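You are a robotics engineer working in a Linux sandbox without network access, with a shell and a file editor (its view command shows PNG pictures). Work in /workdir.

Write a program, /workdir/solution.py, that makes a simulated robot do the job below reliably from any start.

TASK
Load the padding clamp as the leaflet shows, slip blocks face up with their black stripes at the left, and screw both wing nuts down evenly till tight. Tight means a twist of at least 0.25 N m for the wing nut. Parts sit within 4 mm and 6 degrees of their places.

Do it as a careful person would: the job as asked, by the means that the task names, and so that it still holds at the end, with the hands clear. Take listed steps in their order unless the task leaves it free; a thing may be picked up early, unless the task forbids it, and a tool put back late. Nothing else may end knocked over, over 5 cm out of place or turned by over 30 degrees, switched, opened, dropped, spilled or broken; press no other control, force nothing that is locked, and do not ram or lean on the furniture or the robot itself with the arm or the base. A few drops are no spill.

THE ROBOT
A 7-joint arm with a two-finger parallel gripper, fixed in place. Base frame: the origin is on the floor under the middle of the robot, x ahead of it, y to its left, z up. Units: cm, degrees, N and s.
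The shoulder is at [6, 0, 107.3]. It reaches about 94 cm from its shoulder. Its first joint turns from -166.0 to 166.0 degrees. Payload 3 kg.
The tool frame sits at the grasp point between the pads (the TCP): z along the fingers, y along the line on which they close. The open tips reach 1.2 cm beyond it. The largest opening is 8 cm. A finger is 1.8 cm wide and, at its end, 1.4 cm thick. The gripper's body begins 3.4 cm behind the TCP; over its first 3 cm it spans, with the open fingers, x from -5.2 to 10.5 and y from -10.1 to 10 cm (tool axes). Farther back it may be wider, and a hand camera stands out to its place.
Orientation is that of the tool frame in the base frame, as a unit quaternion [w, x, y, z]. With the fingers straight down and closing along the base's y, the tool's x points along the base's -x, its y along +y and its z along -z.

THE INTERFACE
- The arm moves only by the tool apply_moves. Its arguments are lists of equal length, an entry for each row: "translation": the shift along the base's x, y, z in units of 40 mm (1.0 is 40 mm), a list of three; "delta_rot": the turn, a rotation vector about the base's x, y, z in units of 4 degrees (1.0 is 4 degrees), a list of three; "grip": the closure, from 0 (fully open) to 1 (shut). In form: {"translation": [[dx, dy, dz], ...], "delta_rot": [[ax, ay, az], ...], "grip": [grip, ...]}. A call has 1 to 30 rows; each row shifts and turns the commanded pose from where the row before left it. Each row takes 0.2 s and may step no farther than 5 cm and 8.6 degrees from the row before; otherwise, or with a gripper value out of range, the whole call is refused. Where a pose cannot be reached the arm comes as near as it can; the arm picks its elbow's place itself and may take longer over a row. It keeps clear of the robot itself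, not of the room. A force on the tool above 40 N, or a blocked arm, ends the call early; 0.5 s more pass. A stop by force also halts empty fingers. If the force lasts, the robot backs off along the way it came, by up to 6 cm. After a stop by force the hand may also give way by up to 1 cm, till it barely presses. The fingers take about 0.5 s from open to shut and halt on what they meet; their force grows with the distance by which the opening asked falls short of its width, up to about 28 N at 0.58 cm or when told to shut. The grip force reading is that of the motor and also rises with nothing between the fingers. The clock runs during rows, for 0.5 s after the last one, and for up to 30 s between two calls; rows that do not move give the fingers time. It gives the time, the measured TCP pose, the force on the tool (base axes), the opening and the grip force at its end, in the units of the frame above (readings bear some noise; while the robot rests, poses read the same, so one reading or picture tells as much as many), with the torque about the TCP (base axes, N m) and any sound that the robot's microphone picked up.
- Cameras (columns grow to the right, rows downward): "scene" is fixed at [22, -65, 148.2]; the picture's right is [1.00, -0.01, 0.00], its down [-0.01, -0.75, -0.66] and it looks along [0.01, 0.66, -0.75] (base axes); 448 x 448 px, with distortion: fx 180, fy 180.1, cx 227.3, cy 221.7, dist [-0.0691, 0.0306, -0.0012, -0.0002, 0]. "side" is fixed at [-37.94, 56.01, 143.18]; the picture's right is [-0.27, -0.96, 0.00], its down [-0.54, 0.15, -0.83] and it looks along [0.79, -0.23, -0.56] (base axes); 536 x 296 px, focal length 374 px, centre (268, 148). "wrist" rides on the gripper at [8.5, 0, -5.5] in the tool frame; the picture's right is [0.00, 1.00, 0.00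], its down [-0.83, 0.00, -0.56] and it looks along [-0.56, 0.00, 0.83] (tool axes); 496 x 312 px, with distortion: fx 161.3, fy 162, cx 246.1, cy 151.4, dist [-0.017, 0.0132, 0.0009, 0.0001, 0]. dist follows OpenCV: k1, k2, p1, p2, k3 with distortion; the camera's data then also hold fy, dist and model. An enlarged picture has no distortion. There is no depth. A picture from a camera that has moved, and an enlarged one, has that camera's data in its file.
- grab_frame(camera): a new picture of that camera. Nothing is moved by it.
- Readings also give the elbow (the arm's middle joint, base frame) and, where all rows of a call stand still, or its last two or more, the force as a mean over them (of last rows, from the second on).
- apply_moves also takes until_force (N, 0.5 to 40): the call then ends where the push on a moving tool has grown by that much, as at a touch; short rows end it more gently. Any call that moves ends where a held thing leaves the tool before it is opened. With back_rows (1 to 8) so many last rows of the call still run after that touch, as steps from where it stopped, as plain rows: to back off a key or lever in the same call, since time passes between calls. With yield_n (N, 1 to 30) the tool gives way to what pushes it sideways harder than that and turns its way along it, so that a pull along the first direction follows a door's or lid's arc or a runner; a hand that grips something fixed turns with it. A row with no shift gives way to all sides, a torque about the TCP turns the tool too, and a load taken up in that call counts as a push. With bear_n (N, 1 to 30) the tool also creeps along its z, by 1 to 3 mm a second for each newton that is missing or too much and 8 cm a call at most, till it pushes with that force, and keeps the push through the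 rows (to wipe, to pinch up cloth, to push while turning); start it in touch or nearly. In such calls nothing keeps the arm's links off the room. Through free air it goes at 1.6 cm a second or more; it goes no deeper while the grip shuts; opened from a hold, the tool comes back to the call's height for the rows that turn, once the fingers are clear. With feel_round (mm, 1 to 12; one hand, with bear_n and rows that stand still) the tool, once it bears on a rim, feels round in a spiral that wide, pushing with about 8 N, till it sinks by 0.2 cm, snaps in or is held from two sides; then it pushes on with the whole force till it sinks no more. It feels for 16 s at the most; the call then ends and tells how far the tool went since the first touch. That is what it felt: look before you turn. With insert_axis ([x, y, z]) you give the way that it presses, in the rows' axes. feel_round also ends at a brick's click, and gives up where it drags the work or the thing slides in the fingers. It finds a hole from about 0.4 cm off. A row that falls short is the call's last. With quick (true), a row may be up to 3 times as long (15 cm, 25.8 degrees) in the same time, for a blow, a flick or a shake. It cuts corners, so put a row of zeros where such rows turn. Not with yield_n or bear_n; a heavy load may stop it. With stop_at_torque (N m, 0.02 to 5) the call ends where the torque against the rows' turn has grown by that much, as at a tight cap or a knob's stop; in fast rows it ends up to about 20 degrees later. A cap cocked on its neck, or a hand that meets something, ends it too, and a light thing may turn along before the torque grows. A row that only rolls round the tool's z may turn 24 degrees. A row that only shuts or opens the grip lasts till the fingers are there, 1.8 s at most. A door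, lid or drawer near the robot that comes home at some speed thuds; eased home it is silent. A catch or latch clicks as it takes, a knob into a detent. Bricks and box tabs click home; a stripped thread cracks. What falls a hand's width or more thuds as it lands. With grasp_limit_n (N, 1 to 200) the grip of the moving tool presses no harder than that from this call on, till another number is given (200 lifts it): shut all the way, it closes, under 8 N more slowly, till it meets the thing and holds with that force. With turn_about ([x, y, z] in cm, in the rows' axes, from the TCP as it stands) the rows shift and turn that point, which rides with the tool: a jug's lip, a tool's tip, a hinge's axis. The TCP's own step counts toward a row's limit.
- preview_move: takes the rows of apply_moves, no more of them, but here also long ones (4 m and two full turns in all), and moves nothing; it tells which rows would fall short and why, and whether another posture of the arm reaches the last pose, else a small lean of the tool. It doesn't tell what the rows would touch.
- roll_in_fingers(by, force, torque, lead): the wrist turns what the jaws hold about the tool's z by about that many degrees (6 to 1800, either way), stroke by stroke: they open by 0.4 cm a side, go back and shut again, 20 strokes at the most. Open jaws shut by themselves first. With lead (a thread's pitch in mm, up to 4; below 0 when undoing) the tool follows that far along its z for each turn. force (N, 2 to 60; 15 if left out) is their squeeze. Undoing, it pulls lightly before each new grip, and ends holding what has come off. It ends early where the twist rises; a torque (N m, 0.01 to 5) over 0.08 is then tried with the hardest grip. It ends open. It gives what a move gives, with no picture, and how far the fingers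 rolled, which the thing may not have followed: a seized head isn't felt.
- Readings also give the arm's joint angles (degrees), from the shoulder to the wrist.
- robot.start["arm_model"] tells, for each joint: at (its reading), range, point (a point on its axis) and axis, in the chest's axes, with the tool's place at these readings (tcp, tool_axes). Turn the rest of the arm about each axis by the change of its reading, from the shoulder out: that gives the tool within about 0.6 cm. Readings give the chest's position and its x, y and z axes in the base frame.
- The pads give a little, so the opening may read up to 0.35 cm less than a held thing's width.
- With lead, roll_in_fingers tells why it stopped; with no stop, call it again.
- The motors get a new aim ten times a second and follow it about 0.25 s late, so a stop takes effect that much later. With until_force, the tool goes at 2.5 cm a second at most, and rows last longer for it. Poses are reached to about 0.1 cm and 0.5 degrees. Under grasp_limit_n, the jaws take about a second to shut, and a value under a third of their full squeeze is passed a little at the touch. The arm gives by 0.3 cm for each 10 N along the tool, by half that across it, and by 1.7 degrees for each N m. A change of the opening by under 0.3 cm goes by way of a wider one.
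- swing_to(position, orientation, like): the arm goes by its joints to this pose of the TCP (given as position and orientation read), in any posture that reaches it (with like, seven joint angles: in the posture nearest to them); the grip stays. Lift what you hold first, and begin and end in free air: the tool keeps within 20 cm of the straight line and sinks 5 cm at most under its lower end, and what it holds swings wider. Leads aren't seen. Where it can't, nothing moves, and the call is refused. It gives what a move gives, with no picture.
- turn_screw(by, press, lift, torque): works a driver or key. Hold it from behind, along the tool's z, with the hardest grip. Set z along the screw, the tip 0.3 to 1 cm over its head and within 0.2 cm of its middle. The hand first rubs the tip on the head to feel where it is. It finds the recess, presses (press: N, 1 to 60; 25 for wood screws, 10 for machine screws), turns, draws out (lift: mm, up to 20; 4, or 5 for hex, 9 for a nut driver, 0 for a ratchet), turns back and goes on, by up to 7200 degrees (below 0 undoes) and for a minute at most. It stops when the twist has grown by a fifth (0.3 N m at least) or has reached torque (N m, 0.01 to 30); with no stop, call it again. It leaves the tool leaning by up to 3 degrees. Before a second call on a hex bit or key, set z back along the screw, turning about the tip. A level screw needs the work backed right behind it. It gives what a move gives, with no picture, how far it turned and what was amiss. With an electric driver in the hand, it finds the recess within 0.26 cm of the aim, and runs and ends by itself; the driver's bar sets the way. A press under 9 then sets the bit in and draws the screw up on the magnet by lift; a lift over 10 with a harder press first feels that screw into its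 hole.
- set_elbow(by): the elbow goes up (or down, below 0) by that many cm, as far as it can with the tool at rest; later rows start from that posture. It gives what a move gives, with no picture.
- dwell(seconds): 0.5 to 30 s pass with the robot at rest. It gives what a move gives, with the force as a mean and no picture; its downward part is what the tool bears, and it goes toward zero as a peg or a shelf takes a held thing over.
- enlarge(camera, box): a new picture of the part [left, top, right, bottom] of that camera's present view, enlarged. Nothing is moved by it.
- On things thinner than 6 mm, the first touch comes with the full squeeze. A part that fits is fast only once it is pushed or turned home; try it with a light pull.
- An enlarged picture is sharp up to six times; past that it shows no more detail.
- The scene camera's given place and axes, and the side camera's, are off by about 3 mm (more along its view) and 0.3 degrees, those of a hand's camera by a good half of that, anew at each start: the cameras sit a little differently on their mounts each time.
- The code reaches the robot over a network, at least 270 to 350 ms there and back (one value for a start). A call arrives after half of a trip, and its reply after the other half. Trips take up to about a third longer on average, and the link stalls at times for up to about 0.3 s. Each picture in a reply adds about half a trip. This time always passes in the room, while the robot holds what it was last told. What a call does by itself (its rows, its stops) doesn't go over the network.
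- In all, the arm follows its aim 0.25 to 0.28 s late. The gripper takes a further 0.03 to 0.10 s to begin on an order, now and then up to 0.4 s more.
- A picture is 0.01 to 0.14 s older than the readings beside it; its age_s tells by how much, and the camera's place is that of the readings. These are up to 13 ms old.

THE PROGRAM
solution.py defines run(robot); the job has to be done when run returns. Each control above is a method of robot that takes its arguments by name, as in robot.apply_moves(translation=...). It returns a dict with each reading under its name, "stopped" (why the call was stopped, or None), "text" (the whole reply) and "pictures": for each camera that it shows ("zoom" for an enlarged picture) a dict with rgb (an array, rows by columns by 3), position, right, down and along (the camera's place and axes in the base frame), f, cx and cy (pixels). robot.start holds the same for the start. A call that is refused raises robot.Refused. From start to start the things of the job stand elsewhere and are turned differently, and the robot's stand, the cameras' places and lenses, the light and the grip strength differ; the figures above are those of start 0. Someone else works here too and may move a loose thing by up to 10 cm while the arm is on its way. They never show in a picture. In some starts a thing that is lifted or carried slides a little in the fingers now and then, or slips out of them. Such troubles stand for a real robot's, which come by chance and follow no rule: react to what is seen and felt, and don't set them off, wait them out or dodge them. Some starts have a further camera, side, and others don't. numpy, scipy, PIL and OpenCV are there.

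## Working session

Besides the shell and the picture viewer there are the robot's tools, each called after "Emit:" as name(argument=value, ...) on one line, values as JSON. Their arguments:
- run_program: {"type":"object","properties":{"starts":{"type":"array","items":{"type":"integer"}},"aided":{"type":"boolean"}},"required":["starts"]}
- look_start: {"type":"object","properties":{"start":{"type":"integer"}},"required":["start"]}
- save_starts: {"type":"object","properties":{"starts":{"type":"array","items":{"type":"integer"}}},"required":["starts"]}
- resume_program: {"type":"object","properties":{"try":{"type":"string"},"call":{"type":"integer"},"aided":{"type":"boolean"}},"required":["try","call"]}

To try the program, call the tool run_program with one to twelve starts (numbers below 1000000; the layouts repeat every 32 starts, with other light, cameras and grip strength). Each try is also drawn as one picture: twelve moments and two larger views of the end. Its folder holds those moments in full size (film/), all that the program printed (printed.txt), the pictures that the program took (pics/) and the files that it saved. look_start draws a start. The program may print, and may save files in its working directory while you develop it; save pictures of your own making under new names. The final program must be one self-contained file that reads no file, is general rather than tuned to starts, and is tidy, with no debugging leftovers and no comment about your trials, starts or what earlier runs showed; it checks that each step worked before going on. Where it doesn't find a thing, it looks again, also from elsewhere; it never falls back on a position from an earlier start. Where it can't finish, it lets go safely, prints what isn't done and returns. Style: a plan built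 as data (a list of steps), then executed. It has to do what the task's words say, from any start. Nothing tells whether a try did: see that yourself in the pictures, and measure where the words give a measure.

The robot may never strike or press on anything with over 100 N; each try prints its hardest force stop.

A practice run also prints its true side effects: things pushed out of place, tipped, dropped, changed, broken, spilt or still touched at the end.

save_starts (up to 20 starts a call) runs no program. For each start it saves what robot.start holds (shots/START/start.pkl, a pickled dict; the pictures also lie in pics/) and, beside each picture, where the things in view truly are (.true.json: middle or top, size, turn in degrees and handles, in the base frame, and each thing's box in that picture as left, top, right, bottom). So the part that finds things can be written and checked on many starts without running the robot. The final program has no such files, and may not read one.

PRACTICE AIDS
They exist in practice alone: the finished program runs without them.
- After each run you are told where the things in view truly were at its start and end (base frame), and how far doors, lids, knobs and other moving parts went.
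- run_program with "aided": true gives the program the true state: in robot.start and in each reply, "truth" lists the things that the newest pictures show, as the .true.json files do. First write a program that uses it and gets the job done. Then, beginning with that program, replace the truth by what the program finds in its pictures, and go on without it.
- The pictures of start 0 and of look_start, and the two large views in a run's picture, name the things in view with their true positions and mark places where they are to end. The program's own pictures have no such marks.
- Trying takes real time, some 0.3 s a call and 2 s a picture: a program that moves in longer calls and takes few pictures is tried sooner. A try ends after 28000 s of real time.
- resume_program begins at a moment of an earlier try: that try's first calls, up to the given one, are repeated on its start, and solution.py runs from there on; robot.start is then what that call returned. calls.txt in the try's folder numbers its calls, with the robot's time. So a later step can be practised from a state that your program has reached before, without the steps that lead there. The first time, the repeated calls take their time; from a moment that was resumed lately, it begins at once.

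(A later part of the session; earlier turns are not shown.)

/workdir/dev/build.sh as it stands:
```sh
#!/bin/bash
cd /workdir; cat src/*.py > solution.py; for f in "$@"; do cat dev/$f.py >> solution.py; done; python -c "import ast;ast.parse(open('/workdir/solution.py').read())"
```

```bash
cd /workdir && cat src/f_job.py
```

```text
# ---------------------------------------------------------------- the job

HOME = (0, 2, 0)
STATIONS = [(31, 2, 0), (-31, 2, 0), HOME, (-38, 14, 0), (-16, -4, 0), (16, -4, 0), (38, 14, 0)]
ON_TABLE, IN_JAWS, ANYHOW = pose(2, 2, 0, 15), pose(1, 0.1, 0.5, 1, 8, 1), pose(1, 1, 0.5, 8, 3, 1)
THREAD_PITCH = 0.125
FORK, FORK_OPEN, FORK_LAG, FORK_HEIGHT = 1.9, 5.6, 40.0, 12.5
FREE_RUN = 360 * ((STUD_TOP - BAR_TOP) / THREAD_PITCH - 1.5)
SNUG, TIGHT, MOST_TWIST = 0.14, 0.45, 1.15


@dataclass
class Screw:
    """A wing nut on its stud."""
    nut: Part
    wings: float          # their yaw
    turned: float         # since the nut met the stud
    drag: float = 0.0     # the twist under which it last ran
    tight: bool = False


class Job:
    def __init__(self, robot):
        self.bench = Bench()
        self.arm = Arm(robot, self.bench)
        self.parts = self.bench.parts
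        self.table_hue = None
        self.held = self.grasp = None
        self.screws = {}

    def route(self, goal):
        solids = hand_boxes(max(self.arm.width, self.arm.opening))
        if self.held:
            solids = np.concatenate([solids, inv(self.grasp.hand) @ self.held.shape.solids])
        return self.bench.route(self.arm.pose, goal, solids)

    def go(self, goal):
        self.arm.move(*self.route(goal))

    def mind_elbow(self, limit):
        if abs(self.arm.reading['joint angles'][2]) > limit:
            self.withdraw()
            self.arm.ease_elbow()

    def look_at(self, shape, placed, border=1.5):
        there = [part for part in self.parts.values()
                 if part.place is not None and norm((part.place - placed)[:3, 3]) < 1]
        return self.arm.look(corners(placed @ grown(shape.solids, border)), self.bench.solids(there))

    def look_over(self, station):
        self.go(viewpoint(station, 46))
        self.arm.ease_elbow()
        return self.arm.look(corners(frame(*station) @ boxes((24, 23, 0))), self.bench.solids())

    # finding things

    def find_clamp(self):
        arm, bench = self.arm, self.bench
        for azimuth in (35, 0, 70, -35, 100, -70):
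            bench.origin = frame(z=TABLE_HEIGHT)
            station = pose(*moved(frame(SHOULDER[0], yaw=azimuth), [42, 0, 42]), azimuth)
            arm.move(pose(*arm.pose[:2], 42, *arm.pose[3:]), station)
            ground = matrix(station) @ frame(12, 0, -42)
            view = arm.look(corners(ground @ boxes((30, 44, 0))), NOTHING)
            guesses = [guess for _, guess in search(view, CLAMP, ground[:3, 3], 50, 1.5, range(0, 180, 5), 8)]
            placed, agrees = best_fit(view, CLAMP, guesses, ON_TABLE, 2.5)
            with suppress(Trouble):
                if agrees > 0.55:
                    return self.face_clamp(placed)
        raise Trouble('the clamp and its leaflet are not in sight')

    def face_clamp(self, placed):
        """Take the clamp's frame for the bench's, and make sure of it from the front."""
        arm, bench = self.arm, self.bench
        bench.origin = bench.origin @ placed @ frame(yaw=180 * (inv(placed)[1, 3] > 0))
        station = bench.hand_pose(matrix(viewpoint(HOME, 46)))
        if not bench.in_reach(station[None])[0]:
            raise Trouble('the clamp is out of reach')
        arm.move(station)
        view = arm.look(corners(boxes((26, (-16, 26), 0))), NOTHING)
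        clamp, clamp_agrees = fit(view, CLAMP, np.eye(4), ON_TABLE, 1.5)
        view.blinds = np.concatenate([view.blinds, clamp @ CLAMP.solids])
        guesses = [clamp @ frame(x) for x in np.arange(-9, 10, 1.5)]
        card, card_agrees = best_fit(view, LEAFLET, guesses, pose(2, 1, 0, 3), 1.2)
        if min(clamp_agrees, card_agrees) < 0.6:
            raise Trouble('that is not the clamp with its leaflet')
        self.table_hue = hue(view, spread(boxes((25, (-15, 5), 0))[0]))
        bench.origin = bench.origin @ clamp
        bench.fixtures = np.concatenate([CLAMP.solids, inv(clamp) @ card @ LEAFLET.solids])

    def measure_clamp(self):
        views = []
        for sight in ((26, 90, -15), (25, 0, 20), (24, 90, 15, 15), (25, 180, 20), (24, 250, 10, 15)):
            self.go(viewpoint((0, 0, 3), *sight))
            views.append(self.arm.look(corners(grown(CLAMP.solids, 1)), NOTHING))
        placed, mount, agrees = calibrate(views)
        if agrees < 0.45:
            raise Trouble('the views of the clamp do not agree')
        self.bench.origin, self.arm.mount = self.bench.origin @ placed, self.arm.mount @ mount

    def check_clamp(self):
        """See that the clamp still stands where it was measured."""
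        load = [part.place @ part.shape.solids for part in self.parts.values() if part.place is not None]
        if self.held:
            load.append(self.arm.hand @ inv(self.grasp.hand) @ self.held.shape.solids)
        view = self.arm.look(corners(grown(CLAMP.solids, 1)), np.concatenate(load))
        placed, agrees = best_fit(view, CLAMP, [np.eye(4)], pose(0.3, 0.3, 0, 1), 0.6)

    def resembles(self, view, shape, placed, agrees):
        if shape is NUT:
            return agrees > 0.4
        if agrees < 0.6:
            return False
        expected = self.table_hue + (tones(shape.paint[1][1]) - tones(TABLE_COLOUR))[1:]
        return norm(hue(view, spread(placed @ shape.solids[0])) - expected) < 0.28

    def confirm(self, shape, guess, freedom=ON_TABLE):
        """Look closely where a thing should be: its frame, or None."""
        view = self.look_at(shape, guess)
        placed, agrees = best_fit(view, shape, guess @ matrix(shape.twins), freedom, 0.3 if shape is NUT else 0.6)
        if self.resembles(view, shape, placed, agrees):
            return placed @ frame(yaw=shape.period * (dot(placed[:3, 0], guess[:3, 0]) < 0))
        return None

    def recognise(self, view, shape, station):
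        """Find a thing on the table: its frame, or None."""
        grid = (26, 7, [0], 3) if shape is NUT else (33, 2.5, np.arange(0, shape.period, 6), 8)
        found = search(view, shape, station, *grid)
        for score, guess in found:
            if score < max(0.48, found[0][0] - 0.15):
                break
            with suppress(Trouble):
                if shape is not NUT:
                    guess, agrees = best_fit(view, shape, guess @ matrix(shape.twins), ON_TABLE, 0.9)
                    if not self.resembles(view, shape, guess, agrees - 0.15):
                        continue
                if (placed := self.confirm(shape, guess)) is not None:
                    return placed
        return None

    def find_parts(self):
        missing = [part for part in self.parts.values() if not part.seated]
        for part in missing:
            part.place = None
        for station in STATIONS:
            view = self.look_over(station)
            for part in list(missing):
                part.place = self.recognise(view, part.shape, station)
                if part.place is not None:
                    view.blinds = np.concatenate([view.blinds, part.place @ grown(part.shape.solids, 0.5)])
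                    missing.remove(part)
            if not missing:
                return
        raise Trouble(f'the {missing[0].name} is not in sight')

    def check_seat(self, part):
        """See whether the part lies where it belongs."""
        part.place = self.confirm(part.shape, part.seat, ANYHOW)
        if part.place is not None:
            part.seated = norm(moved(part.place - part.seat, corners(part.shape.solids)), axis=1).max() < 0.6

    # handling parts

    def pick(self, part):
        """Take the part from where it lies. Tells whether the grasp serves for seating it."""
        arm, bench = self.arm, self.bench
        for _ in range(3):
            grasp, direct = bench.choose_grasp(part)
            self.go(bench.hand_pose(part.place @ grasp.hand) + pose(z=7))
            part.place = self.confirm(part.shape, part.place)
            if part.place is None:
                raise Trouble(f'the {part.name} is no longer where it was')
            if np.isfinite(bench.pick_costs(part, [grasp], part.place)[0]):
                break
        else:
            raise Trouble(f'the hand cannot get at the {part.name}')
        goal = bench.hand_pose(part.place @ grasp.hand)
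        arm.opening = grasp.width + JAW_PLAY
        arm.move(goal + pose(z=4))
        if not arm.move(goal + pose(z=0.5), shift=0.5, until_force=4):
            arm.move(goal, shift=0.25, until_force=4)
        if arm.pose[2] > goal[2] + 0.3:
            raise Trouble(f'the fingers met something above the {part.name}')
        hand = inv(part.place) @ arm.hand
        arm.jaws(0)
        if arm.width < 0.15 or (abs(arm.width - grasp.width) > 0.4 and (direct or part.shape is not NUT)):
            raise Trouble(f'the fingers missed the {part.name}')
        self.held, self.grasp, part.place = part, replace(grasp, hand=hand), None
        return direct

    def let_go(self):
        arm = self.arm
        if self.held:
            self.held.place = arm.hand @ inv(self.grasp.hand)
        arm.jaws(max(arm.width, self.grasp.width if self.held else 0) + JAW_PLAY)
        self.held = None
        arm.move(arm.pose + pose(z=max(6, 14 - arm.pose[2]) if norm(arm.pose[:2]) < 12 else 6))
        arm.jaws(8)

    def put_down(self, height):
        part, bench = self.held, self.bench
        choices = []
        for spot in islice(bench.free_spots(part, self.grasp, self.arm.hand @ inv(self.grasp.hand)), 15):
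            with suppress(Trouble):
                choices.append((spot, self.route(bench.hand_pose(spot @ self.grasp.hand) + pose(z=height))))
        if not choices:
            raise Trouble(f'there is no room to put the {part.name} down')
        spot, route = min(choices, key=lambda choice: round(np.max(choice[1], axis=0)[2]))
        self.arm.move(*route, shift=2.5)
        self.arm.lower(route[-1][2] - height - 0.1, 3)
        self.let_go()
        part.place = spot

    def fetch(self, part):
        """Take the part so that it can be seated, by way of a free spot where need be."""
        self.mind_elbow(20)
        for _ in range(3):
            if self.pick(part):
                return
            self.put_down(0.6)
        raise Trouble(f'no good hold on the {part.name}')

    def gauge_hold(self):
        """See how the part sits in the fingers."""
        part, hand = self.held, self.arm.hand
        expected = hand @ inv(self.grasp.hand)
        view = self.look_at(part.shape, expected)
        slides = [pose(x, pitch=pitch) for x, pitch in product((0, -0.8, 0.8), (0, -10, 10))]
        placed, agrees = best_fit(view, part.shape, hand @ matrix(slides) @ inv(self.grasp.hand), IN_JAWS, 0.5)
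        if agrees < 0.5:
            raise Trouble(f'the {part.name} does not sit in the fingers as it should')
        self.grasp.hand = inv(placed) @ hand

    def insert(self):
        """Let the held slab down into the clamp."""
        arm, bench, part = self.arm, self.bench, self.held
        for force in (6, 6, 10, 10):
            (landing,), _ = bench.landings(part, [self.grasp])
            mouth = frame(z=part.mouth, yaw=pose_of(landing)[3])
            self.go(bench.hand_pose(mouth @ self.grasp.hand) + pose(z=STUD_TOP + 1.7 - part.mouth))
            self.gauge_hold()
            self.check_clamp()
            (landing,), (cost,) = bench.landings(part, [self.grasp], [pose_of(mouth)[3]])
            if np.isinf(cost):
                raise Trouble(f'the {part.name} has slid too far in the fingers')
            entry, end = (bench.hand_pose(placed @ self.grasp.hand) for placed in (mouth, landing))
            arm.settle(entry + pose(z=0.5))
            arm.move(entry - pose(z=0.8), end - pose(z=0.1), shift=0.4, turn=1, until_force=force)
            if arm.pose[2] < end[2] + 0.3:
                return
        raise Trouble(f'the {part.name} does not go in')

    def lay_in(self, name):
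        part = self.parts[name]
        if part.place is None:
            self.go(viewpoint(part.seat[:3, 3], 24, 90, 15, 15))
            self.check_seat(part)
            if part.seated:
                return
            self.find_parts()
        self.fetch(part)
        self.insert()
        self.let_go()
        self.check_seat(part)
        if not part.seated:
            raise Trouble(f'the {name} does not lie in its place')

    # the wing nuts

    def start_nut(self, name):
        arm, nut = self.arm, self.parts[name]
        if nut.place is None:
            self.find_parts()
        for other in self.parts.values():
            if other.shape is NUT and not other.seated and other.place[1, 3] < nut.place[1, 3]:
                nut.place, other.place = other.place, nut.place
        self.fetch(nut)
        hold = pose_of(self.grasp.hand)
        start = pose(*nut.seat[:3, 3], self.bench.easy_yaw(nut.seat[:3, 3]) + 135) + pose(z=hold[2])
        self.go(start + pose(z=2))
        self.check_clamp()
        self.confirm(NUT, arm.hand @ inv(self.grasp.hand), pose(0.3, 0.3, 0.5, 10, 8, 8))
        arm.settle(start + pose(z=1))
        if not arm.lower(start[2] - 0.6, 4):
            raise Trouble(f'the {name} did not meet its stud')
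        arm.move(arm.pose - pose(yaw=270), turn=10, bear_n=4, stop_at_torque=0.25)
        end = arm.pose
        if not arm.move(end + pose(z=0.8), shift=0.1, until_force=4):
            raise Trouble(f'the {name} did not take the thread')
        self.screws[name] = Screw(nut, end[3] - hold[3], start[3] - end[3])
        nut.seated, nut.place, self.held = True, nut.seat, None
        arm.jaws(FORK_OPEN)

    def fork(self, screw):
        """Set the fingers on either side of the hub, where a turn of the hand drives the wings."""
        arm, stud = self.arm, screw.nut.seat[:3, 3]
        arm.opening = FORK_OPEN
        if norm(arm.pose[:3] - [*stud[:2], FORK_HEIGHT]) > 1:
            self.mind_elbow(60)
            above = pose(*stud[:2], FORK_HEIGHT + 4, arm.pose[3])
            self.go(above)
            if arm.move(above - pose(z=3.7), shift=0.5, until_force=5):
                raise Trouble(f'the fingers met something beside the {screw.nut.name}')
        for skew in (15, 105):
            start = pose(*stud[:2], FORK_HEIGHT, wrap(screw.wings - skew, self.bench.easy_yaw(stud) + 50, 180))
            arm.spin(start[3], 20)
            arm.move(start + pose(z=0.15 * (abs(arm.pose[2] - FORK_HEIGHT) < 0.1)))
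            arm.jaws(FORK)
            if arm.width < FORK + 0.5:
                return start
            arm.jaws(FORK_OPEN)
        raise Trouble(f'the fingers do not close round the {screw.nut.name}')

    def stroke(self, screw):
        """Turn a nut on: briskly while it is clear of the bar, then slowly and by feel."""
        arm, start = self.arm, self.fork(screw)
        angle, pace = (205, 12) if screw.turned < FREE_RUN else (205, 3) if screw.drag < SNUG else (115, 2)
        goal = max(start[3] - angle, self.bench.easy_yaw(start[:3]) - 145)
        while not screw.tight and arm.pose[3] > goal + 5:
            if arm.spin(goal, pace, stop_at_torque=0.2):
                screw.tight = self.pull_up(screw)
                goal, pace = max(goal, arm.pose[3] - 60), 2
            if not screw.tight:
                screw.drag = arm.reading['ft_torque'][2]
        screw.wings = arm.pose[3] + FORK_LAG
        screw.turned += start[3] + 15 - screw.wings
        arm.jaws(FORK_OPEN)

    def pull_up(self, screw):
        """Go on by small steps. Tells whether the twist soars, as it does on a tight nut."""
        for _ in range(6):
            self.arm.spin(self.arm.pose[3] - 2, 2.5)
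            if self.arm.reading['ft_torque'][2] > min(screw.drag + TIGHT, MOST_TWIST):
                return True
        return False

    def screw_down(self):
        """Always turn the nut that is behind, till both are tight."""
        while loose := [screw for screw in self.screws.values() if not screw.tight]:
            screw = min(loose, key=lambda screw: (max(screw.drag, SNUG),
                                                  screw.turned - 30 * np.sign(screw.nut.seat[0, 3] * self.arm.pose[0])))
            if screw.turned > 2 * FREE_RUN:
                raise Trouble(f'the {screw.nut.name} does not get tight')
            self.stroke(screw)

    # after trouble, and at the end

    def recover(self):
        if self.held and abs(self.arm.width - self.grasp.width) < 0.5:
            with suppress(Trouble):
                return self.put_down(2)
        self.let_go()
        for part in self.parts.values():
            if not part.seated:
                part.place = None

    def withdraw(self):
        self.go(viewpoint(HOME, 46))


PLAN = [
    ('find the clamp and its leaflet', Job.find_clamp),
    ('measure the clamp', Job.measure_clamp),
    ('find the parts', Job.find_parts),
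    ('lay in the yellow slip block', Job.lay_in, 'yellow slip block'),
    ('lay in the pink slip block', Job.lay_in, 'pink slip block'),
    ('lay in the white slip block', Job.lay_in, 'white slip block'),
    ('lay in the green slip block', Job.lay_in, 'green slip block'),
    ('lay on the pressing board', Job.lay_in, 'pressing board'),
    ('put the clamp bar over the studs', Job.lay_in, 'clamp bar'),
    ('start the right wing nut', Job.start_nut, 'right wing nut'),
    ('start the left wing nut', Job.start_nut, 'left wing nut'),
    ('screw both wing nuts down evenly till tight', Job.screw_down),
    ('take the hand away', Job.withdraw),
]
ATTEMPTS = 8


def attempt(job, action, *arguments):
    for _ in range(ATTEMPTS):
        try:
            action(job, *arguments)
            return True
        except (Trouble, job.arm.robot.Refused) as trouble:
            print(f'Trouble: {trouble}')
            with suppress(Trouble, job.arm.robot.Refused):
                job.recover()
    return False


def run(robot):
    job = Job(robot)
    for index, (_, *step) in enumerate(PLAN):
        if not attempt(job, *step):
            print('Not done: ' + '; '.join(title for title, *_ in PLAN[index:]))
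            return
    print('The clamp is loaded and both wing nuts are tight.')
```

```bash
cd /workdir && cat dev/spy.py dev/hook.py dev/short.py dev/lg.sh; ls runs | tail -5
```

```text
# ================================================================ development only
import pickle as _pickle, time as _time, traceback as _tb
np.set_printoptions(precision=2, suppress=True, linewidth=220)
def LOG(*x):
    with open('log.txt', 'a') as f: print(*x, file=f)
class Spy:
    def __init__(s, r):
        s.r = r; s.start = r.start; s.Refused = r.Refused; s.n = 0; s.truth = list(r.start.get('truth', [])); s.all = list(s.truth); s.t = 0
    def __getattr__(s, name):
        f = getattr(s.r, name)
        def call(**k):
            l = f(**k); s.n += 1; s.t = l.get('time_s', s.t)
            if name in ('enlarge', 'grab_frame') and 'truth' in l: s.truth = list(l['truth']); s.all += s.truth
            odd = {a: b for a, b in l.items() if 'heard' in a or 'reach' in a}
            if l.get('stopped') or odd: LOG('   #%d' % s.n, (l.get('stopped') or '')[:70], odd or '', l.get('wrist_force'))
            return l
        return call
def true_frames(truth, bench, name):
    return [(inv(bench.origin) @ frame(*t['centre'], t['yaw']), t.get('tilt', 0)) for t in truth if t['name'].endswith(name)]

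# ---- hooks
_run = run; _J = {}; _REC = []
_NAMES = {id(v): k + ' slip block' for k, v in BLOCKS.items()}; _NAMES.update({id(BOARD): 'pressing board', id(BAR): 'clamp bar', id(NUT): 'wing nut', id(CLAMP): 'padding clamp', id(LEAFLET): 'leaflet'})
_best_fit = best_fit
def _err(shape, placed):
    j = _J['job']; name = _NAMES[id(shape)]; h = corners(shape.solids)[:, 2].max() / 2; c = placed @ frame(z=h)
    F = true_frames(j.arm.robot.truth, j.bench, name)
    if not F: return ''
    T, tilt = min(F, key=lambda f: norm((f[0] - c)[:3, 3]))
    return 'err %s %.1f tilt %s' % ((c - T)[:3, 3], wrap(pose_of(c)[3] - pose_of(T)[3], 0, shape.period), tilt)
def best_fit(view, shape, guesses, freedom, reach):
    placed, q = _best_fit(view, shape, guesses, freedom, reach)
    who = [f.name for f in _tb.extract_stack() if f.name not in ('w', 'best_fit')][-2:]
    LOG('  fit', '/'.join(who), 'v%d' % getattr(view, 'n', -1), _NAMES[id(shape)], 'q %.2f' % q, pose_of(placed), 'd', pose_of(inv(guesses[0]) @ placed), _err(shape, placed))
    _REC[view.n].setdefault('fits', []).append((who, _NAMES[id(shape)], np.array(guesses), placed, q))
    return placed, q
_look = Arm.look
def _look2(self, *a):
    v = _look(self, *a); v.n = len(_REC)
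    _REC.append(dict(png=cv2.imencode('.png', v.rgb.astype(np.uint8))[1], focal=v.focal, centre=v.centre, camera=v.camera, blinds=v.blinds, truth=self.robot.truth, origin=self.bench.origin, hand=self.hand, call=self.robot.n))
    return v
Arm.look = _look2
def _wrap(cls, name, show=None):
    f = getattr(cls, name)
    def w(self, *a, **k):
        j = _J['job']; r = j.arm.robot
        try: out = f(self, *a, **k)
        except Trouble as e:
            LOG('!', name, '#%d' % r.n, e); raise
        LOG(name, '#%d t%.0f' % (r.n, r.t), j.arm.pose, 'w', j.arm.width, 'j3', j.arm.reading['joint angles'][2], show(self, out, *a) if show else ''); return out
    setattr(cls, name, w)
_wrap(Bench, 'choose_grasp', lambda s, o, p: '%s %s w%.1f c%.1f %s' % (p.name, pose_of(o[0].hand), o[0].width, o[0].cost, o[1]))
for _n in ('pick', 'insert', 'put_down', 'recover'): _wrap(Job, _n, lambda s, *a: (s.arm.reading['wrist_force'], s.arm.reading['finger_force']))
_wrap(Job, 'stroke', lambda s, o, c: '%s turned %.0f drag %.2f %s' % (c.nut.name, c.turned, c.drag, c.tight))
_wrap(Job, 'pull_up', lambda s, o, c: (s.arm.reading['ft_torque'][2], o))
_wrap(Arm, 'lower', lambda s, o, *a: o)
_init = Job.__init__
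def _init2(self, robot): _J['job'] = self; _init(self, robot)
Job.__init__ = _init2
def run(robot):
    r = Spy(robot); t0 = _time.process_time()
    try: _run(r)
    except Exception: LOG(_tb.format_exc()); print('CRASH', _tb.format_exc()[-300:])
    LOG('end', r.n, r.t, 'cpu %.0f' % (_time.process_time() - t0)); _pickle.dump(_REC, open('views.pkl', 'wb'))
def print(*a):
    LOG('PRINT', *a)
    if not a[0].startswith('Trouble'): __builtins__['print'](a[0][:300]) if isinstance(__builtins__, dict) else __builtins__.print(a[0][:300])
del PLAN[-2]
def _leaf(job):
    job.go(viewpoint((0, 15, 12), 42, 90, -28)); job.arm.look(corners(LEAFLET.solids[:1]), NOTHING)
PLAN.insert(1, ('leaf', _leaf))
#!/bin/bash
# lg.sh rundir [grep pattern]
grep -v -e 'recognise' -e '^   #.*as was ask' -e '^lower' -e '^recover' /workdir/runs/$1/log.txt | grep -E "${2:-.}" | tr -s ' ' | sed -e 's/\[ /[/g; s/ \]/]/g; s/-0\. /0 /g; s/\. / /g; s/-0\.\]/0]/g; s/\.\]/]/g; s/ 0 0\]/]/g; s/ slip block//; s/; the commanded.*one//; s/ fit //; s/\/confirm//; s/insert\/gauge_hold/gauge/; s/^choose_grasp.*j3 [-0-9.]* /G /; s/stopped in row//' | cut -c1-170
023_start19
024_start10
025_start0
026_start1
027_start1
```

Emit:
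run_program(starts=[3,6,7,16], aided=true)

```text
start 3: the program crashed; ended at 4 s after 2 calls; force stops 0; side effects: none; picture: runs/028_start3/film.png
truly, at the start (base frame, cm): yellow slip block middle [18.2, 59.2, 76.8], turned -46.0 degrees; pink slip block middle [6.3, 56.1, 76.8], turned -79.0 degrees; white slip block middle [41.8, 19.0, 76.8], turned 122.0 degrees; green slip block middle [47.1, 27.8, 76.8], turned 134.0 degrees; plywood pressing board middle [65.9, 27.2, 76.8], turned -165.0 degrees; brown clamp bar middle [22.6, 39.4, 76.7], turned -36.0 degrees; wing nut middle [26.4, 73.0, 77.0], turned 59.0 degrees; wing nut middle [21.0, 76.0, 77.0], turned 51.0 degrees; padding clamp middle [33.4, 44.7, 81.9], turned -45.0 degrees; leaflet middle [45.3, 56.6, 89.3], turned -45.0 degrees; paste brush middle [73.5, 39.6, 76.8], turned 143.0 degrees
truly, at the end (base frame, cm): yellow slip block middle [18.2, 59.2, 76.8], turned -46.0 degrees; pink slip block middle [6.3, 56.1, 76.8], turned -79.0 degrees; white slip block middle [41.8, 19.0, 76.8], turned 122.0 degrees; green slip block middle [47.1, 27.8, 76.8], turned 134.0 degrees; plywood pressing board middle [65.9, 27.2, 76.8], turned -165.0 degrees; brown clamp bar middle [22.6, 39.4, 76.7], turned -36.0 degrees; wing nut middle [26.4, 73.0, 77.0], turned 59.0 degrees; wing nut middle [21.0, 76.0, 77.0], turned 51.0 degrees
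Traceback (most recent call last):
  File "solution.py", line 1192, in run
    try: _run(r)
         ~~~~^^^
  File "solution.py", line 1125, in run
    if not attempt(job, *step):
           ~~~~~~~^^^^^^^^^^^^
  File "solution.py", line 1113, in attempt
    action(job, *arguments)
    ~~~~~~^^^^^^^^^^^^^^^^^
  File "solution.py", line 797, in find_clamp
    placed, agrees = best_fit(view, CLAMP, guesses, ON_TABLE, 2.5)
                     ~~~~~~~~^^^^^^^^^^^^^^^^^^^^^^^^^^^^^^^^^^^^^
  File "solution.py", line 1164, in best_fit
    LOG('  fit', '/'.join(who), 'v%d' % getattr(view, 'n', -1), _NAMES[id(shape)], 'q %.2f' % q, pose_of(placed), 'd', pose_of(inv(guesses[0]) @ placed), _err(shape, placed))
    ~~~^^^^^^^^^^^^^^^^^^^^^^^^^^^^^^^^^^^^^^^^^^^^^^^^^^^^^^^^^^^^^^^^^^^^^^^^^^^^^^^^^^^^^^^^^^^^^^^^^^^^^^^^^^^^^^^^^^^^^^^^^^^^^^^^^^^^^^^^^^^^^^^^^^^^^^^^^^^^^^^^^^^^^^^
  File "solution.py", line 1135, in LOG
    with open('log.txt', 'a') as f: print(*x, file=f)
                                    ~~~~~^^^^^^^^^^^^
TypeError: print() got an unexpected keyword argument 'file'

During handling of the above exception, another exception occurred:

Traceback (most recent call last):
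  File "solution.py", line 1193, in run
    except Exception: LOG(_tb.format_exc()); print('CRASH', _tb.format_exc()[-300:])
                      ~~~^^^^^^^^^^^^^^^^^^
  File "solution.py", line 1135, in LOG
    with open('log.txt', 'a') as f: print(*x, file=f)
                                    ~~~~~^^^^^^^^^^^^
TypeError: print() got an unexpected keyword argument 'file'

start 6: the program crashed; ended at 5 s after 2 calls; force stops 0; side effects: none; picture: runs/028_start6/film.png
truly, at the start (base frame, cm): yellow slip block middle [29.0, 67.5, 76.8], turned 141.0 degrees; pink slip block middle [23.9, 53.4, 76.8], turned -76.0 degrees; white slip block middle [60.9, 14.1, 76.8], turned -45.0 degrees; green slip block middle [65.7, 25.7, 76.8], turned -66.0 degrees; plywood pressing board middle [79.7, 16.1, 76.8], turned 47.0 degrees; brown clamp bar middle [46.3, 29.4, 76.7], turned 141.0 degrees; wing nut middle [42.6, 75.0, 77.0], turned -144.0 degrees; wing nut middle [29.8, 75.6, 77.0], turned -42.0 degrees
truly, at the end (base frame, cm): yellow slip block middle [29.0, 67.5, 76.8], turned 141.0 degrees; pink slip block middle [23.9, 53.4, 76.8], turned -76.0 degrees; white slip block middle [60.9, 14.1, 76.8], turned -45.0 degrees; green slip block middle [65.7, 25.7, 76.8], turned -66.0 degrees; plywood pressing board middle [79.7, 16.1, 76.8], turned 47.0 degrees; brown clamp bar middle [46.3, 29.4, 76.7], turned 141.0 degrees; wing nut middle [42.6, 75.0, 77.0], turned -144.0 degrees; wing nut middle [29.8, 75.6, 77.0], turned -42.0 degrees
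Traceback (most recent call last):
  File "solution.py", line 1192, in run
    try: _run(r)
         ~~~~^^^
  File "solution.py", line 1125, in run
    if not attempt(job, *step):
           ~~~~~~~^^^^^^^^^^^^
  File "solution.py", line 1113, in attempt
    action(job, *arguments)
    ~~~~~~^^^^^^^^^^^^^^^^^
  File "solution.py", line 797, in find_clamp
    placed, agrees = best_fit(view, CLAMP, guesses, ON_TABLE, 2.5)
                     ~~~~~~~~^^^^^^^^^^^^^^^^^^^^^^^^^^^^^^^^^^^^^
  File "solution.py", line 1164, in best_fit
    LOG('  fit', '/'.join(who), 'v%d' % getattr(view, 'n', -1), _NAMES[id(shape)], 'q %.2f' % q, pose_of(placed), 'd', pose_of(inv(guesses[0]) @ placed), _err(shape, placed))
    ~~~^^^^^^^^^^^^^^^^^^^^^^^^^^^^^^^^^^^^^^^^^^^^^^^^^^^^^^^^^^^^^^^^^^^^^^^^^^^^^^^^^^^^^^^^^^^^^^^^^^^^^^^^^^^^^^^^^^^^^^^^^^^^^^^^^^^^^^^^^^^^^^^^^^^^^^^^^^^^^^^^^^^^^^^
  File "solution.py", line 1135, in LOG
    with open('log.txt', 'a') as f: print(*x, file=f)
                                    ~~~~~^^^^^^^^^^^^
TypeError: print() got an unexpected keyword argument 'file'

During handling of the above exception, another exception occurred:

Traceback (most recent call last):
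  File "solution.py", line 1193, in run
    except Exception: LOG(_tb.format_exc()); print('CRASH', _tb.format_exc()[-300:])
                      ~~~^^^^^^^^^^^^^^^^^^
  File "solution.py", line 1135, in LOG
    with open('log.txt', 'a') as f: print(*x, file=f)
                                    ~~~~~^^^^^^^^^^^^
TypeError: print() got an unexpected keyword argument 'file'

start 7: the program crashed; ended at 4 s after 2 calls; force stops 0; side effects: none; picture: runs/028_start7/film.png
truly, at the start (base frame, cm): yellow slip block middle [30.4, 57.3, 76.8], turned -47.0 degrees; pink slip block middle [22.2, 53.8, 76.8], turned -44.0 degrees; white slip block middle [53.8, 16.4, 76.8], turned -39.0 degrees; green slip block middle [67.8, 21.1, 76.8], turned -12.0 degrees; plywood pressing board middle [78.7, 26.6, 76.8], turned -35.0 degrees; brown clamp bar middle [28.7, 38.4, 76.7], turned -43.0 degrees; wing nut middle [36.2, 72.3, 77.0], turned -90.0 degrees; wing nut middle [24.6, 71.0, 77.0], turned -50.0 degrees; padding clamp middle [44.0, 41.2, 81.9], turned -45.0 degrees
truly, at the end (base frame, cm): yellow slip block middle [30.4, 57.3, 76.8], turned -47.0 degrees; pink slip block middle [22.2, 53.8, 76.8], turned -44.0 degrees; white slip block middle [53.8, 16.4, 76.8], turned -39.0 degrees; green slip block middle [67.8, 21.1, 76.8], turned -12.0 degrees; plywood pressing board middle [78.7, 26.6, 76.8], turned -35.0 degrees; brown clamp bar middle [28.7, 38.4, 76.7], turned -43.0 degrees; wing nut middle [36.2, 72.3, 77.0], turned -90.0 degrees; wing nut middle [24.6, 71.0, 77.0], turned -50.0 degrees; padding clamp middle [44.0, 41.2, 81.9], turned -45.0 degrees
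Traceback (most recent call last):
  File "solution.py", line 1192, in run
    try: _run(r)
         ~~~~^^^
  File "solution.py", line 1125, in run
    if not attempt(job, *step):
           ~~~~~~~^^^^^^^^^^^^
  File "solution.py", line 1113, in attempt
    action(job, *arguments)
    ~~~~~~^^^^^^^^^^^^^^^^^
  File "solution.py", line 797, in find_clamp
    placed, agrees = best_fit(view, CLAMP, guesses, ON_TABLE, 2.5)
                     ~~~~~~~~^^^^^^^^^^^^^^^^^^^^^^^^^^^^^^^^^^^^^
  File "solution.py", line 1164, in best_fit
    LOG('  fit', '/'.join(who), 'v%d' % getattr(view, 'n', -1), _NAMES[id(shape)], 'q %.2f' % q, pose_of(placed), 'd', pose_of(inv(guesses[0]) @ placed), _err(shape, placed))
    ~~~^^^^^^^^^^^^^^^^^^^^^^^^^^^^^^^^^^^^^^^^^^^^^^^^^^^^^^^^^^^^^^^^^^^^^^^^^^^^^^^^^^^^^^^^^^^^^^^^^^^^^^^^^^^^^^^^^^^^^^^^^^^^^^^^^^^^^^^^^^^^^^^^^^^^^^^^^^^^^^^^^^^^^^^
  File "solution.py", line 1135, in LOG
    with open('log.txt', 'a') as f: print(*x, file=f)
                                    ~~~~~^^^^^^^^^^^^
TypeError: print() got an unexpected keyword argument 'file'

During handling of the above exception, another exception occurred:

Traceback (most recent call last):
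  File "solution.py", line 1193, in run
    except Exception: LOG(_tb.format_exc()); print('CRASH', _tb.format_exc()[-300:])
                      ~~~^^^^^^^^^^^^^^^^^^
  File "solution.py", line 1135, in LOG
    with open('log.txt', 'a') as f: print(*x, file=f)
                                    ~~~~~^^^^^^^^^^^^
TypeError: print() got an unexpected keyword argument 'file'

start 16: the program crashed; ended at 4 s after 2 calls; force stops 0; side effects: none; picture: runs/028_start16/film.png
truly, at the start (base frame, cm): yellow slip block middle [26.1, 59.4, 76.8], turned -48.0 degrees; pink slip block middle [18.8, 53.5, 76.8], turned 135.0 degrees; white slip block middle [59.4, 10.5, 76.8], turned 167.0 degrees; green slip block middle [60.5, 26.6, 76.8], turned -46.0 degrees; plywood pressing board middle [77.7, 26.7, 76.8], turned -41.0 degrees; brown clamp bar middle [42.6, 27.1, 76.7], turned -59.0 degrees; wing nut middle [36.0, 71.8, 77.0], turned -85.0 degrees; wing nut middle [25.9, 72.9, 77.0], turned -55.0 degrees; padding clamp middle [44.0, 41.2, 81.9], turned -45.0 degrees; leaflet middle [55.4, 52.9, 89.3], turned -45.0 degrees
truly, at the end (base frame, cm): yellow slip block middle [26.1, 59.4, 76.8], turned -48.0 degrees; pink slip block middle [18.8, 53.5, 76.8], turned 135.0 degrees; white slip block middle [59.4, 10.5, 76.8], turned 167.0 degrees; green slip block middle [60.5, 26.6, 76.8], turned -46.0 degrees; plywood pressing board middle [77.7, 26.7, 76.8], turned -41.0 degrees; brown clamp bar middle [42.6, 27.1, 76.7], turned -59.0 degrees; wing nut middle [36.0, 71.8, 77.0], turned -85.0 degrees; wing nut middle [25.9, 72.9, 77.0], turned -55.0 degrees; padding clamp middle [44.0, 41.2, 81.9], turned -45.0 degrees
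Traceback (most recent call last):
  File "solution.py", line 1192, in run
    try: _run(r)
         ~~~~^^^
  File "solution.py", line 1125, in run
    if not attempt(job, *step):
           ~~~~~~~^^^^^^^^^^^^
  File "solution.py", line 1113, in attempt
    action(job, *arguments)
    ~~~~~~^^^^^^^^^^^^^^^^^
  File "solution.py", line 797, in find_clamp
    placed, agrees = best_fit(view, CLAMP, guesses, ON_TABLE, 2.5)
                     ~~~~~~~~^^^^^^^^^^^^^^^^^^^^^^^^^^^^^^^^^^^^^
  File "solution.py", line 1164, in best_fit
    LOG('  fit', '/'.join(who), 'v%d' % getattr(view, 'n', -1), _NAMES[id(shape)], 'q %.2f' % q, pose_of(placed), 'd', pose_of(inv(guesses[0]) @ placed), _err(shape, placed))
    ~~~^^^^^^^^^^^^^^^^^^^^^^^^^^^^^^^^^^^^^^^^^^^^^^^^^^^^^^^^^^^^^^^^^^^^^^^^^^^^^^^^^^^^^^^^^^^^^^^^^^^^^^^^^^^^^^^^^^^^^^^^^^^^^^^^^^^^^^^^^^^^^^^^^^^^^^^^^^^^^^^^^^^^^^^
  File "solution.py", line 1135, in LOG
    with open('log.txt', 'a') as f: print(*x, file=f)
                                    ~~~~~^^^^^^^^^^^^
TypeError: print() got an unexpected keyword argument 'file'

During handling of the above exception, another exception occurred:

Traceback (most recent call last):
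  File "solution.py", line 1193, in run
    except Exception: LOG(_tb.format_exc()); print('CRASH', _tb.format_exc()[-300:])
                      ~~~^^^^^^^^^^^^^^^^^^
  File "solution.py", line 1135, in LOG
    with open('log.txt', 'a') as f: print(*x, file=f)
                                    ~~~~~^^^^^^^^^^^^
TypeError: print() got an unexpected keyword argument 'file'
```

```bash
cd /workdir && sed -i "s/^def LOG(\*x):/import builtins as _b\ndef LOG(*x):/; s/as f: print(\*x, file=f)/as f: _b.print(*x, file=f)/" dev/spy.py && sed -i "s/^    if not a\[0\].startswith('Trouble').*/    if not a[0].startswith('Trouble'): _b.print(a[0][:300])/" dev/hook.py && dev/build.sh spy hook short && tail -8 solution.py && rm -rf runs/028*
```

```text
    LOG('end', r.n, r.t, 'cpu %.0f' % (_time.process_time() - t0)); _pickle.dump(_REC, open('views.pkl', 'wb'))
def print(*a):
    LOG('PRINT', *a)
    if not a[0].startswith('Trouble'): _b.print(a[0][:300])
del PLAN[-2]
def _leaf(job):
    job.go(viewpoint((0, 15, 12), 42, 90, -28)); job.arm.look(corners(LEAFLET.solids[:1]), NOTHING)
PLAN.insert(1, ('leaf', _leaf))
```

Emit:
run_program(starts=[3,6], aided=true)

```text
start 3: the program ran to its end; ended at 453 s after 217 calls; force stops 0; side effects: none; picture: runs/029_start3/film.png
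truly, at the start (base frame, cm): yellow slip block middle [18.2, 59.2, 76.8], turned -46.0 degrees; pink slip block middle [6.3, 56.1, 76.8], turned -79.0 degrees; white slip block middle [41.8, 19.0, 76.8], turned 122.0 degrees; green slip block middle [47.1, 27.8, 76.8], turned 134.0 degrees; plywood pressing board middle [65.9, 27.2, 76.8], turned -165.0 degrees; brown clamp bar middle [22.6, 39.4, 76.7], turned -36.0 degrees; wing nut middle [26.4, 73.0, 77.0], turned 59.0 degrees; wing nut middle [21.0, 76.0, 77.0], turned 51.0 degrees; padding clamp middle [33.4, 44.7, 81.9], turned -45.0 degrees; leaflet middle [45.3, 56.6, 89.3], turned -45.0 degrees; paste brush middle [73.5, 39.6, 76.8], turned 143.0 degrees
truly, at the end (base frame, cm): yellow slip block middle [33.5, 44.6, 78.4], turned -45.0 degrees; pink slip block middle [33.4, 44.7, 80.0], turned -45.0 degrees; white slip block middle [33.4, 44.8, 81.6], turned -45.0 degrees; green slip block middle [33.4, 44.8, 83.2], turned -45.0 degrees; plywood pressing board middle [33.3, 44.8, 84.8], turned 135.0 degrees; brown clamp bar middle [33.5, 44.7, 86.3], turned -45.0 degrees; wing nut middle [26.4, 73.0, 77.0], turned 59.0 degrees; wing nut middle [40.3, 37.8, 88.7], turned 137.0 degrees; white booklet parcel middle [38.0, 92.8, 97.7], turned 131.0 degrees; leaflet middle [45.4, 57.3, 89.3], turned -48.0 degrees; white booklet parcel middle [39.3, 96.2, 85.6], turned 137.0 degrees; white booklet parcel middle [37.8, 94.8, 79.2], turned 133.0 degrees; white booklet parcel middle [41.0, 96.4, 92.0], turned 132.0 degrees; brown tape roll middle [19.0, 96.3, 78.1], turned 135.0 degrees; red wrapped booklet pack middle [55.9, 71.3, 87.9], turned 134.0 degrees; red wrapped booklet pack middle [56.1, 71.0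, 91.3], turned 133.0 degrees
Not done: start the left wing nut; take the hand away

start 6: the program ran to its end; ended at 443 s after 213 calls; force stops 0; side effects: none; picture: runs/029_start6/film.png
truly, at the start (base frame, cm): yellow slip block middle [29.0, 67.5, 76.8], turned 141.0 degrees; pink slip block middle [23.9, 53.4, 76.8], turned -76.0 degrees; white slip block middle [60.9, 14.1, 76.8], turned -45.0 degrees; green slip block middle [65.7, 25.7, 76.8], turned -66.0 degrees; plywood pressing board middle [79.7, 16.1, 76.8], turned 47.0 degrees; brown clamp bar middle [46.3, 29.4, 76.7], turned 141.0 degrees; wing nut middle [42.6, 75.0, 77.0], turned -144.0 degrees; wing nut middle [29.8, 75.6, 77.0], turned -42.0 degrees
truly, at the end (base frame, cm): yellow slip block middle [51.2, 41.2, 78.4], turned -45.0 degrees; pink slip block middle [51.1, 41.3, 80.0], turned -45.0 degrees; white slip block middle [51.1, 41.2, 81.6], turned -45.0 degrees; green slip block middle [51.2, 41.2, 83.2], turned -45.0 degrees; plywood pressing board middle [51.1, 41.2, 84.8], turned -45.0 degrees; brown clamp bar middle [51.2, 41.2, 86.3], turned 135.0 degrees; wing nut middle [44.1, 48.1, 88.7], turned -129.0 degrees; wing nut middle [58.0, 34.2, 88.7], turned -147.0 degrees; padding clamp middle [51.1, 41.1, 81.9], turned -45.0 degrees; leaflet middle [61.3, 54.6, 89.3], turned -45.0 degrees; red wrapped booklet pack middle [73.9, 67.3, 98.1], turned 135.0 degrees; red wrapped booklet pack middle [73.9, 67.5, 94.7], turned 135.0 degrees
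The clamp is loaded and both wing nuts are tight.
```

```bash
cd /workdir && dev/lg.sh 029_start3
```

```text
attempt/find_clamp v0 padding clamp q 0.86 [33.26 44.72 0 135.25] d [-7.97 -6.12 0 65.25] 
find_clamp/face_clamp v1 leaflet q 0.88 [0.22 0.04 0 -0.46] d [9.08 -0.28 0 -0.38] err [0.03 -16.87 -0.07] -0.2 tilt 0
G yellow [-3.05 0 1.54 -180 12 0] w5.4 c0.6 False
pick v19 yellow q 0.25 [-32.27 -0.47 0 -179.72] d [-11.23 -0.13 0 -178.87] err [-3.43 0.78 0] -179.7 tilt 0
! pick #33 the yellow is no longer where it was
PRINT Trouble: the yellow is no longer where it was
check_seat v20 yellow q 0.05 [-11.91 -0.11 1.59 -179.08 -0.19 0.13] d [-11.91 -0.11 -0.01 -179.08 -0.19 0.13] err [16.93 1.14 1.59] -179.0 tilt 0
G yellow [3.35 0 1.64 -180 24 0] w5.4 c1.1 True
pick v34 yellow q 0.94 [-28.91 -1.27 0 0.34] d [-0.03 -0.03 0 -0.08] err [-0.07 -0.02 0] 0.4 tilt 0
pick #62 t130 [-25.61 -1.23 1.69 180.24 24.02 -0.15] w 5.34 j3 -1.9 ([-0.8, -0.7, 0.2], 26.2)
gauge v35 yellow q 0.95 [0.01 -0.06 13.47 0.01 0.04 0.86] d [0.04 0.03 0.04 0.08 0.2 0.84] err [0 -0.08 0.07] 0.0 tilt 0
insert/check_clamp v36 padding clamp q 0.94 [0.04 -0.01 0 -0.19] d [0.04 -0.01 0 -0.19] err [0.03 -0.02 0] -0.2 tilt 0
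insert #70 t149 [3.37 -0.16 3.64 176.57 23.85 -8.92] w 5.34 j3 -17.2 ([0.2, 0.1, -0.9], 25.8)
check_seat v37 yellow q 0.99 [0.14 -0.03 1.65 0.33 -0.06 0.13] d [0.14 -0.03 0.05 0.33 -0.06 0.13] err [-0.01 -0.04 0.05] 0.4 tilt 0
G pink [-0.05 0 1.54 -180 12 0] w5.4 c0.0 True
pick v38 pink q 0.85 [-27.21 -11.11 0 -33.64] d [0 0 0 0.02] err [0 -0.03 0] 0.4 tilt 0
pick #80 t166 [-27.23 -11.09 1.5 146.2 11.85 -0.22] w 5.35 j3 -2.0 ([-1.5, 0.8, 0.4], 25.4)
gauge v39 pink q 0.88 [-0.1 0.09 13.61 0.04 -0.07 0.7] d [0.01 -0.02 0.05 -0.01 0.07 0.83] err [-0.05 0.01 0.01] 0.1 tilt 0
insert/check_clamp v40 padding clamp q 0.91 [0.01 -0.01 0 -0.13] d [0.01 -0.01 0 -0.13] err [0 -0.02 0] -0.1 tilt 0
insert #87 t181 [0.03 -0.01 4.71 180.2 12.01 0.52] w 5.35 j3 -11.9 ([0.7, 0.1, 0.1], 25.9)
check_seat v41 pink q 0.99 [0.07 -0.01 3.25 0.13 0.2 0.19] d [0.07 -0.01 0.05 0.13 0.2 0.19] err [0.06 -0.02 0.05] 0.2 tilt 0
G white [1.45 0 1.54 -180 12 0] w5.4 c0.3 True
pick v42 white q 0.92 [24.15 -12.26 0 167.59] d [-0.06 0.01 0 0.2] err [0.04 -0.02 0] 0.6 tilt 0
pick #98 t202 [22.77 -12 1.51 -12.61 11.71 -0.15] w 5.37 j3 -19.0 ([-0.6, -0.7, 0.0], 26.1)
gauge v43 white q 0.86 [0.12 -0.05 13.66 0.32 -0.06 1.17] d [0.09 0.07 0.05 0.19 -0.12 0.96] err [0.04 0 0.06] 0.4 tilt 0
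insert/check_clamp v44 padding clamp q 0.92 [0.01 0 0 -0.08] d [0.01 0 0 -0.08] err [-0.01] -0.1 tilt 0
insert #106 t221 [1.31 0.11 6.32 180.11 11.74 0.75] w 5.37 j3 -15.0 ([-0.7, -0.8, -0.2], 25.9)
check_seat v45 white q 0.98 [-0.01 0.11 4.84 0.13 -0.05 0.22] d [-0.01 0.11 0.04 0.13 -0.05 0.22] err [0.05 0.03 0.04] 0.2 tilt 0
G green [-0.05 0 1.54 -180 12 0] w5.4 c0.0 True
pick v46 green q 0.90 [21.62 -2.2 0 178.86] d [0.01 -0.02 0 -0.04] err [-0.03 0.07 0] -0.1 tilt 0
pick #117 t242 [21.71 -2.15 1.48 -0.95 12.09 -0.01] w 5.34 j3 -22.2 ([0.4, 1.0, -0.1], 26.1)
gauge v47 green q 0.89 [-0.04 -0.05 13.73 0.01 0.09 0.6] d [-0.01 -0.06 0.09 0.08 0.14 0.82] err [0.02 0.01 0.03] 0.0 tilt 0
insert/check_clamp v48 padding clamp q 0.94 [-0.03 -0.05 0 -0.05] d [-0.03 -0.05 0 -0.05] err [-0.04 -0.06 0] -0.0 tilt 0
insert #125 t261 [-0.17 0.1 7.88 180.21 12.06 0.63] w 5.34 j3 -17.3 ([0.5, 0.5, 0.0], 26.1)
check_seat v49 green q 0.99 [-0.07 0.05 6.43 -0.04 0.28 0.19] d [-0.07 0.05 0.03 -0.04 0.28 0.19] err [-0.01 -0.03 0.03] -0.0 tilt 0
G pressing board [-0.05 0 1.54 -180 12 0] w5.4 c0.0 True
pick v50 pressing board q 0.92 [35.44 10.66 0 59.94] d [0.04 -0.01 0 0.04] err [0.07 0.07 0] -0.0 tilt 0
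pick #135 t278 [35.41 10.64 1.57 240.01 12.02 0.2] w 5.37 j3 -4.1 ([0.3, -0.1, -0.2], 26.2)
gauge v51 pressing board q 0.91 [0.17 -0.17 13.52 -0.11 0.21 0.15] d [0.01 0.01 0.07 -0.02 0.07 -0.02] err [0.09 0.03 0.12] -0.1 tilt 0
insert/check_clamp v52 padding clamp q 0.96 [-0.02 -0.04 0 -0.02] d [-0.02 -0.04 0 -0.02] err [-0.03 -0.04 0] 0.0 tilt 0
insert #142 t291 [-0.09 0.01 9.56 179.93 11.94 0.02] w 5.37 j3 -10.0 ([0.3, 0.0, 1.5], 25.7)
check_seat v53 pressing board q 0.94 [-0.07 0.05 8.13 -0.02 -0.11 -0.03] d [-0.07 0.05 0.13 -0.02 -0.11 -0.03] err [0.06 0.05 0.13] 0.0 tilt 0
G clamp bar [-5.98 0 1.47 0 6 0] w2.8 c0.8 True
pick v54 clamp bar q 0.89 [-3.89 -11.41 0 9.28] d [-0.04 -0.02 0 0.01] err [-0.01 -0.03 0] 0.3 tilt 0
pick #153 t311 [-9.77 -12.44 1.4 9.25 6.24 -0.08] w 2.76 j3 0.2 ([-0.1, -0.1, 1.0], 25.9)
gauge v55 clamp bar q 0.80 [-0.15 -0.02 13.61 0.4 0.09 0.04] d [-0.06 -0.04 0.12 0.17 0 -0.04] err [-0.09 0.05 0.11] 0.4 tilt 0
insert/check_clamp v56 padding clamp q 0.85 [-0.02 -0.01 0 0.06] d [-0.02 -0.01 0 0.06] err [-0.03 -0.02 0] 0.1 tilt 0
insert #160 t324 [-5.95 0.05 10.99 -0.25 6.26 0.12] w 2.76 j3 -13.8 ([-0.2, -0.7, 1.8], 25.9)
check_seat v57 clamp bar q 0.78 [-0.04 0.09 9.72 -0.18 0.04 -0.08] d [-0.04 0.09 0.12 -0.18 0.04 -0.08] err [-0.12 0.02 0.12] -0.1 tilt 0
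G right wing nut [-0.01 0 1.45 -165 5 0] w1.8 c1.0 False
pick v58 wing nut q 0.71 [-30.9 13.42 0 -84.59] d [0.16 0.05 0 0.82] err [-0.01 0.03 0.03] -0.6 tilt 0
pick #170 t343 [-30.9 13.48 1.47 110.44 5.15 0.04] w 1.63 j3 4.3 ([0.0, 0.1, -0.3], 25.6)
put_down #175 t352 [-34.14 6.85 7.44 140.16 5.11 -0.01] w 7.95 j3 7.2 ([-1.3, 0.5, -0.8], 0.0)
G right wing nut [0 0 1.38 0] w1.8 c0.0 True
pick v59 wing nut q 0.69 [-33.99 6.92 0 -59.73] d [0.08 -0.04 0 -5.14] err [0.01 0.03 0.03] 0.3 tilt 0
pick #181 t368 [-34.05 6.92 1.4 300.43 0.18 0.14] w 1.75 j3 32.6 ([1.1, 0.2, -0.7], 25.7)
start_nut/check_clamp v60 padding clamp q 0.90 [0.01 -0.07 0 0] d [0.01 -0.07 0 0] err [0 -0.08 0] 0.0 tilt 0
start_nut v61 wing nut q 0.77 [10.01 -0.04 13.91 2.59 1.14 -8.1] d [-0.02 -0.06 0.21 89.98 0.85 -7.86] err [-0.03 0.11 0.13] -89.4 tilt 0
G left wing nut [-0.05 -0.1 1.84 -90 10 5] w4.1 c1.1 False
! pick #194 the arm fell short
PRINT Trouble: the arm fell short
! recover #196 the arm fell short
G left wing nut [-0.05 -0.1 1.84 -90 10 5] w4.1 c1.1 False
! pick #197 the arm fell short
PRINT Trouble: the arm fell short
! recover #199 the arm fell short
G left wing nut [-0.05 -0.1 1.84 -90 10 5] w4.1 c1.1 False
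! pick #200 the arm fell short
PRINT Trouble: the arm fell short
! recover #202 the arm fell short
G left wing nut [-0.05 -0.1 1.84 -90 10 5] w4.1 c1.1 False
! pick #203 the arm fell short
PRINT Trouble: the arm fell short
! recover #205 the arm fell short
G left wing nut [-0.05 -0.1 1.84 -90 10 5] w4.1 c1.1 False
! pick #206 the arm fell short
PRINT Trouble: the arm fell short
! recover #208 the arm fell short
G left wing nut [-0.05 -0.1 1.84 -90 10 5] w4.1 c1.1 False
! pick #209 the arm fell short
PRINT Trouble: the arm fell short
! recover #211 the arm fell short
G left wing nut [-0.05 -0.1 1.84 -90 10 5] w4.1 c1.1 False
! pick #212 the arm fell short
PRINT Trouble: the arm fell short
! recover #214 the arm fell short
G left wing nut [-0.05 -0.1 1.84 -90 10 5] w4.1 c1.1 False
! pick #215 the arm fell short
PRINT Trouble: the arm fell short
! recover #217 the arm fell short
PRINT Not done: start the left wing nut; take the hand away
end 217 453.1 cpu 37
```

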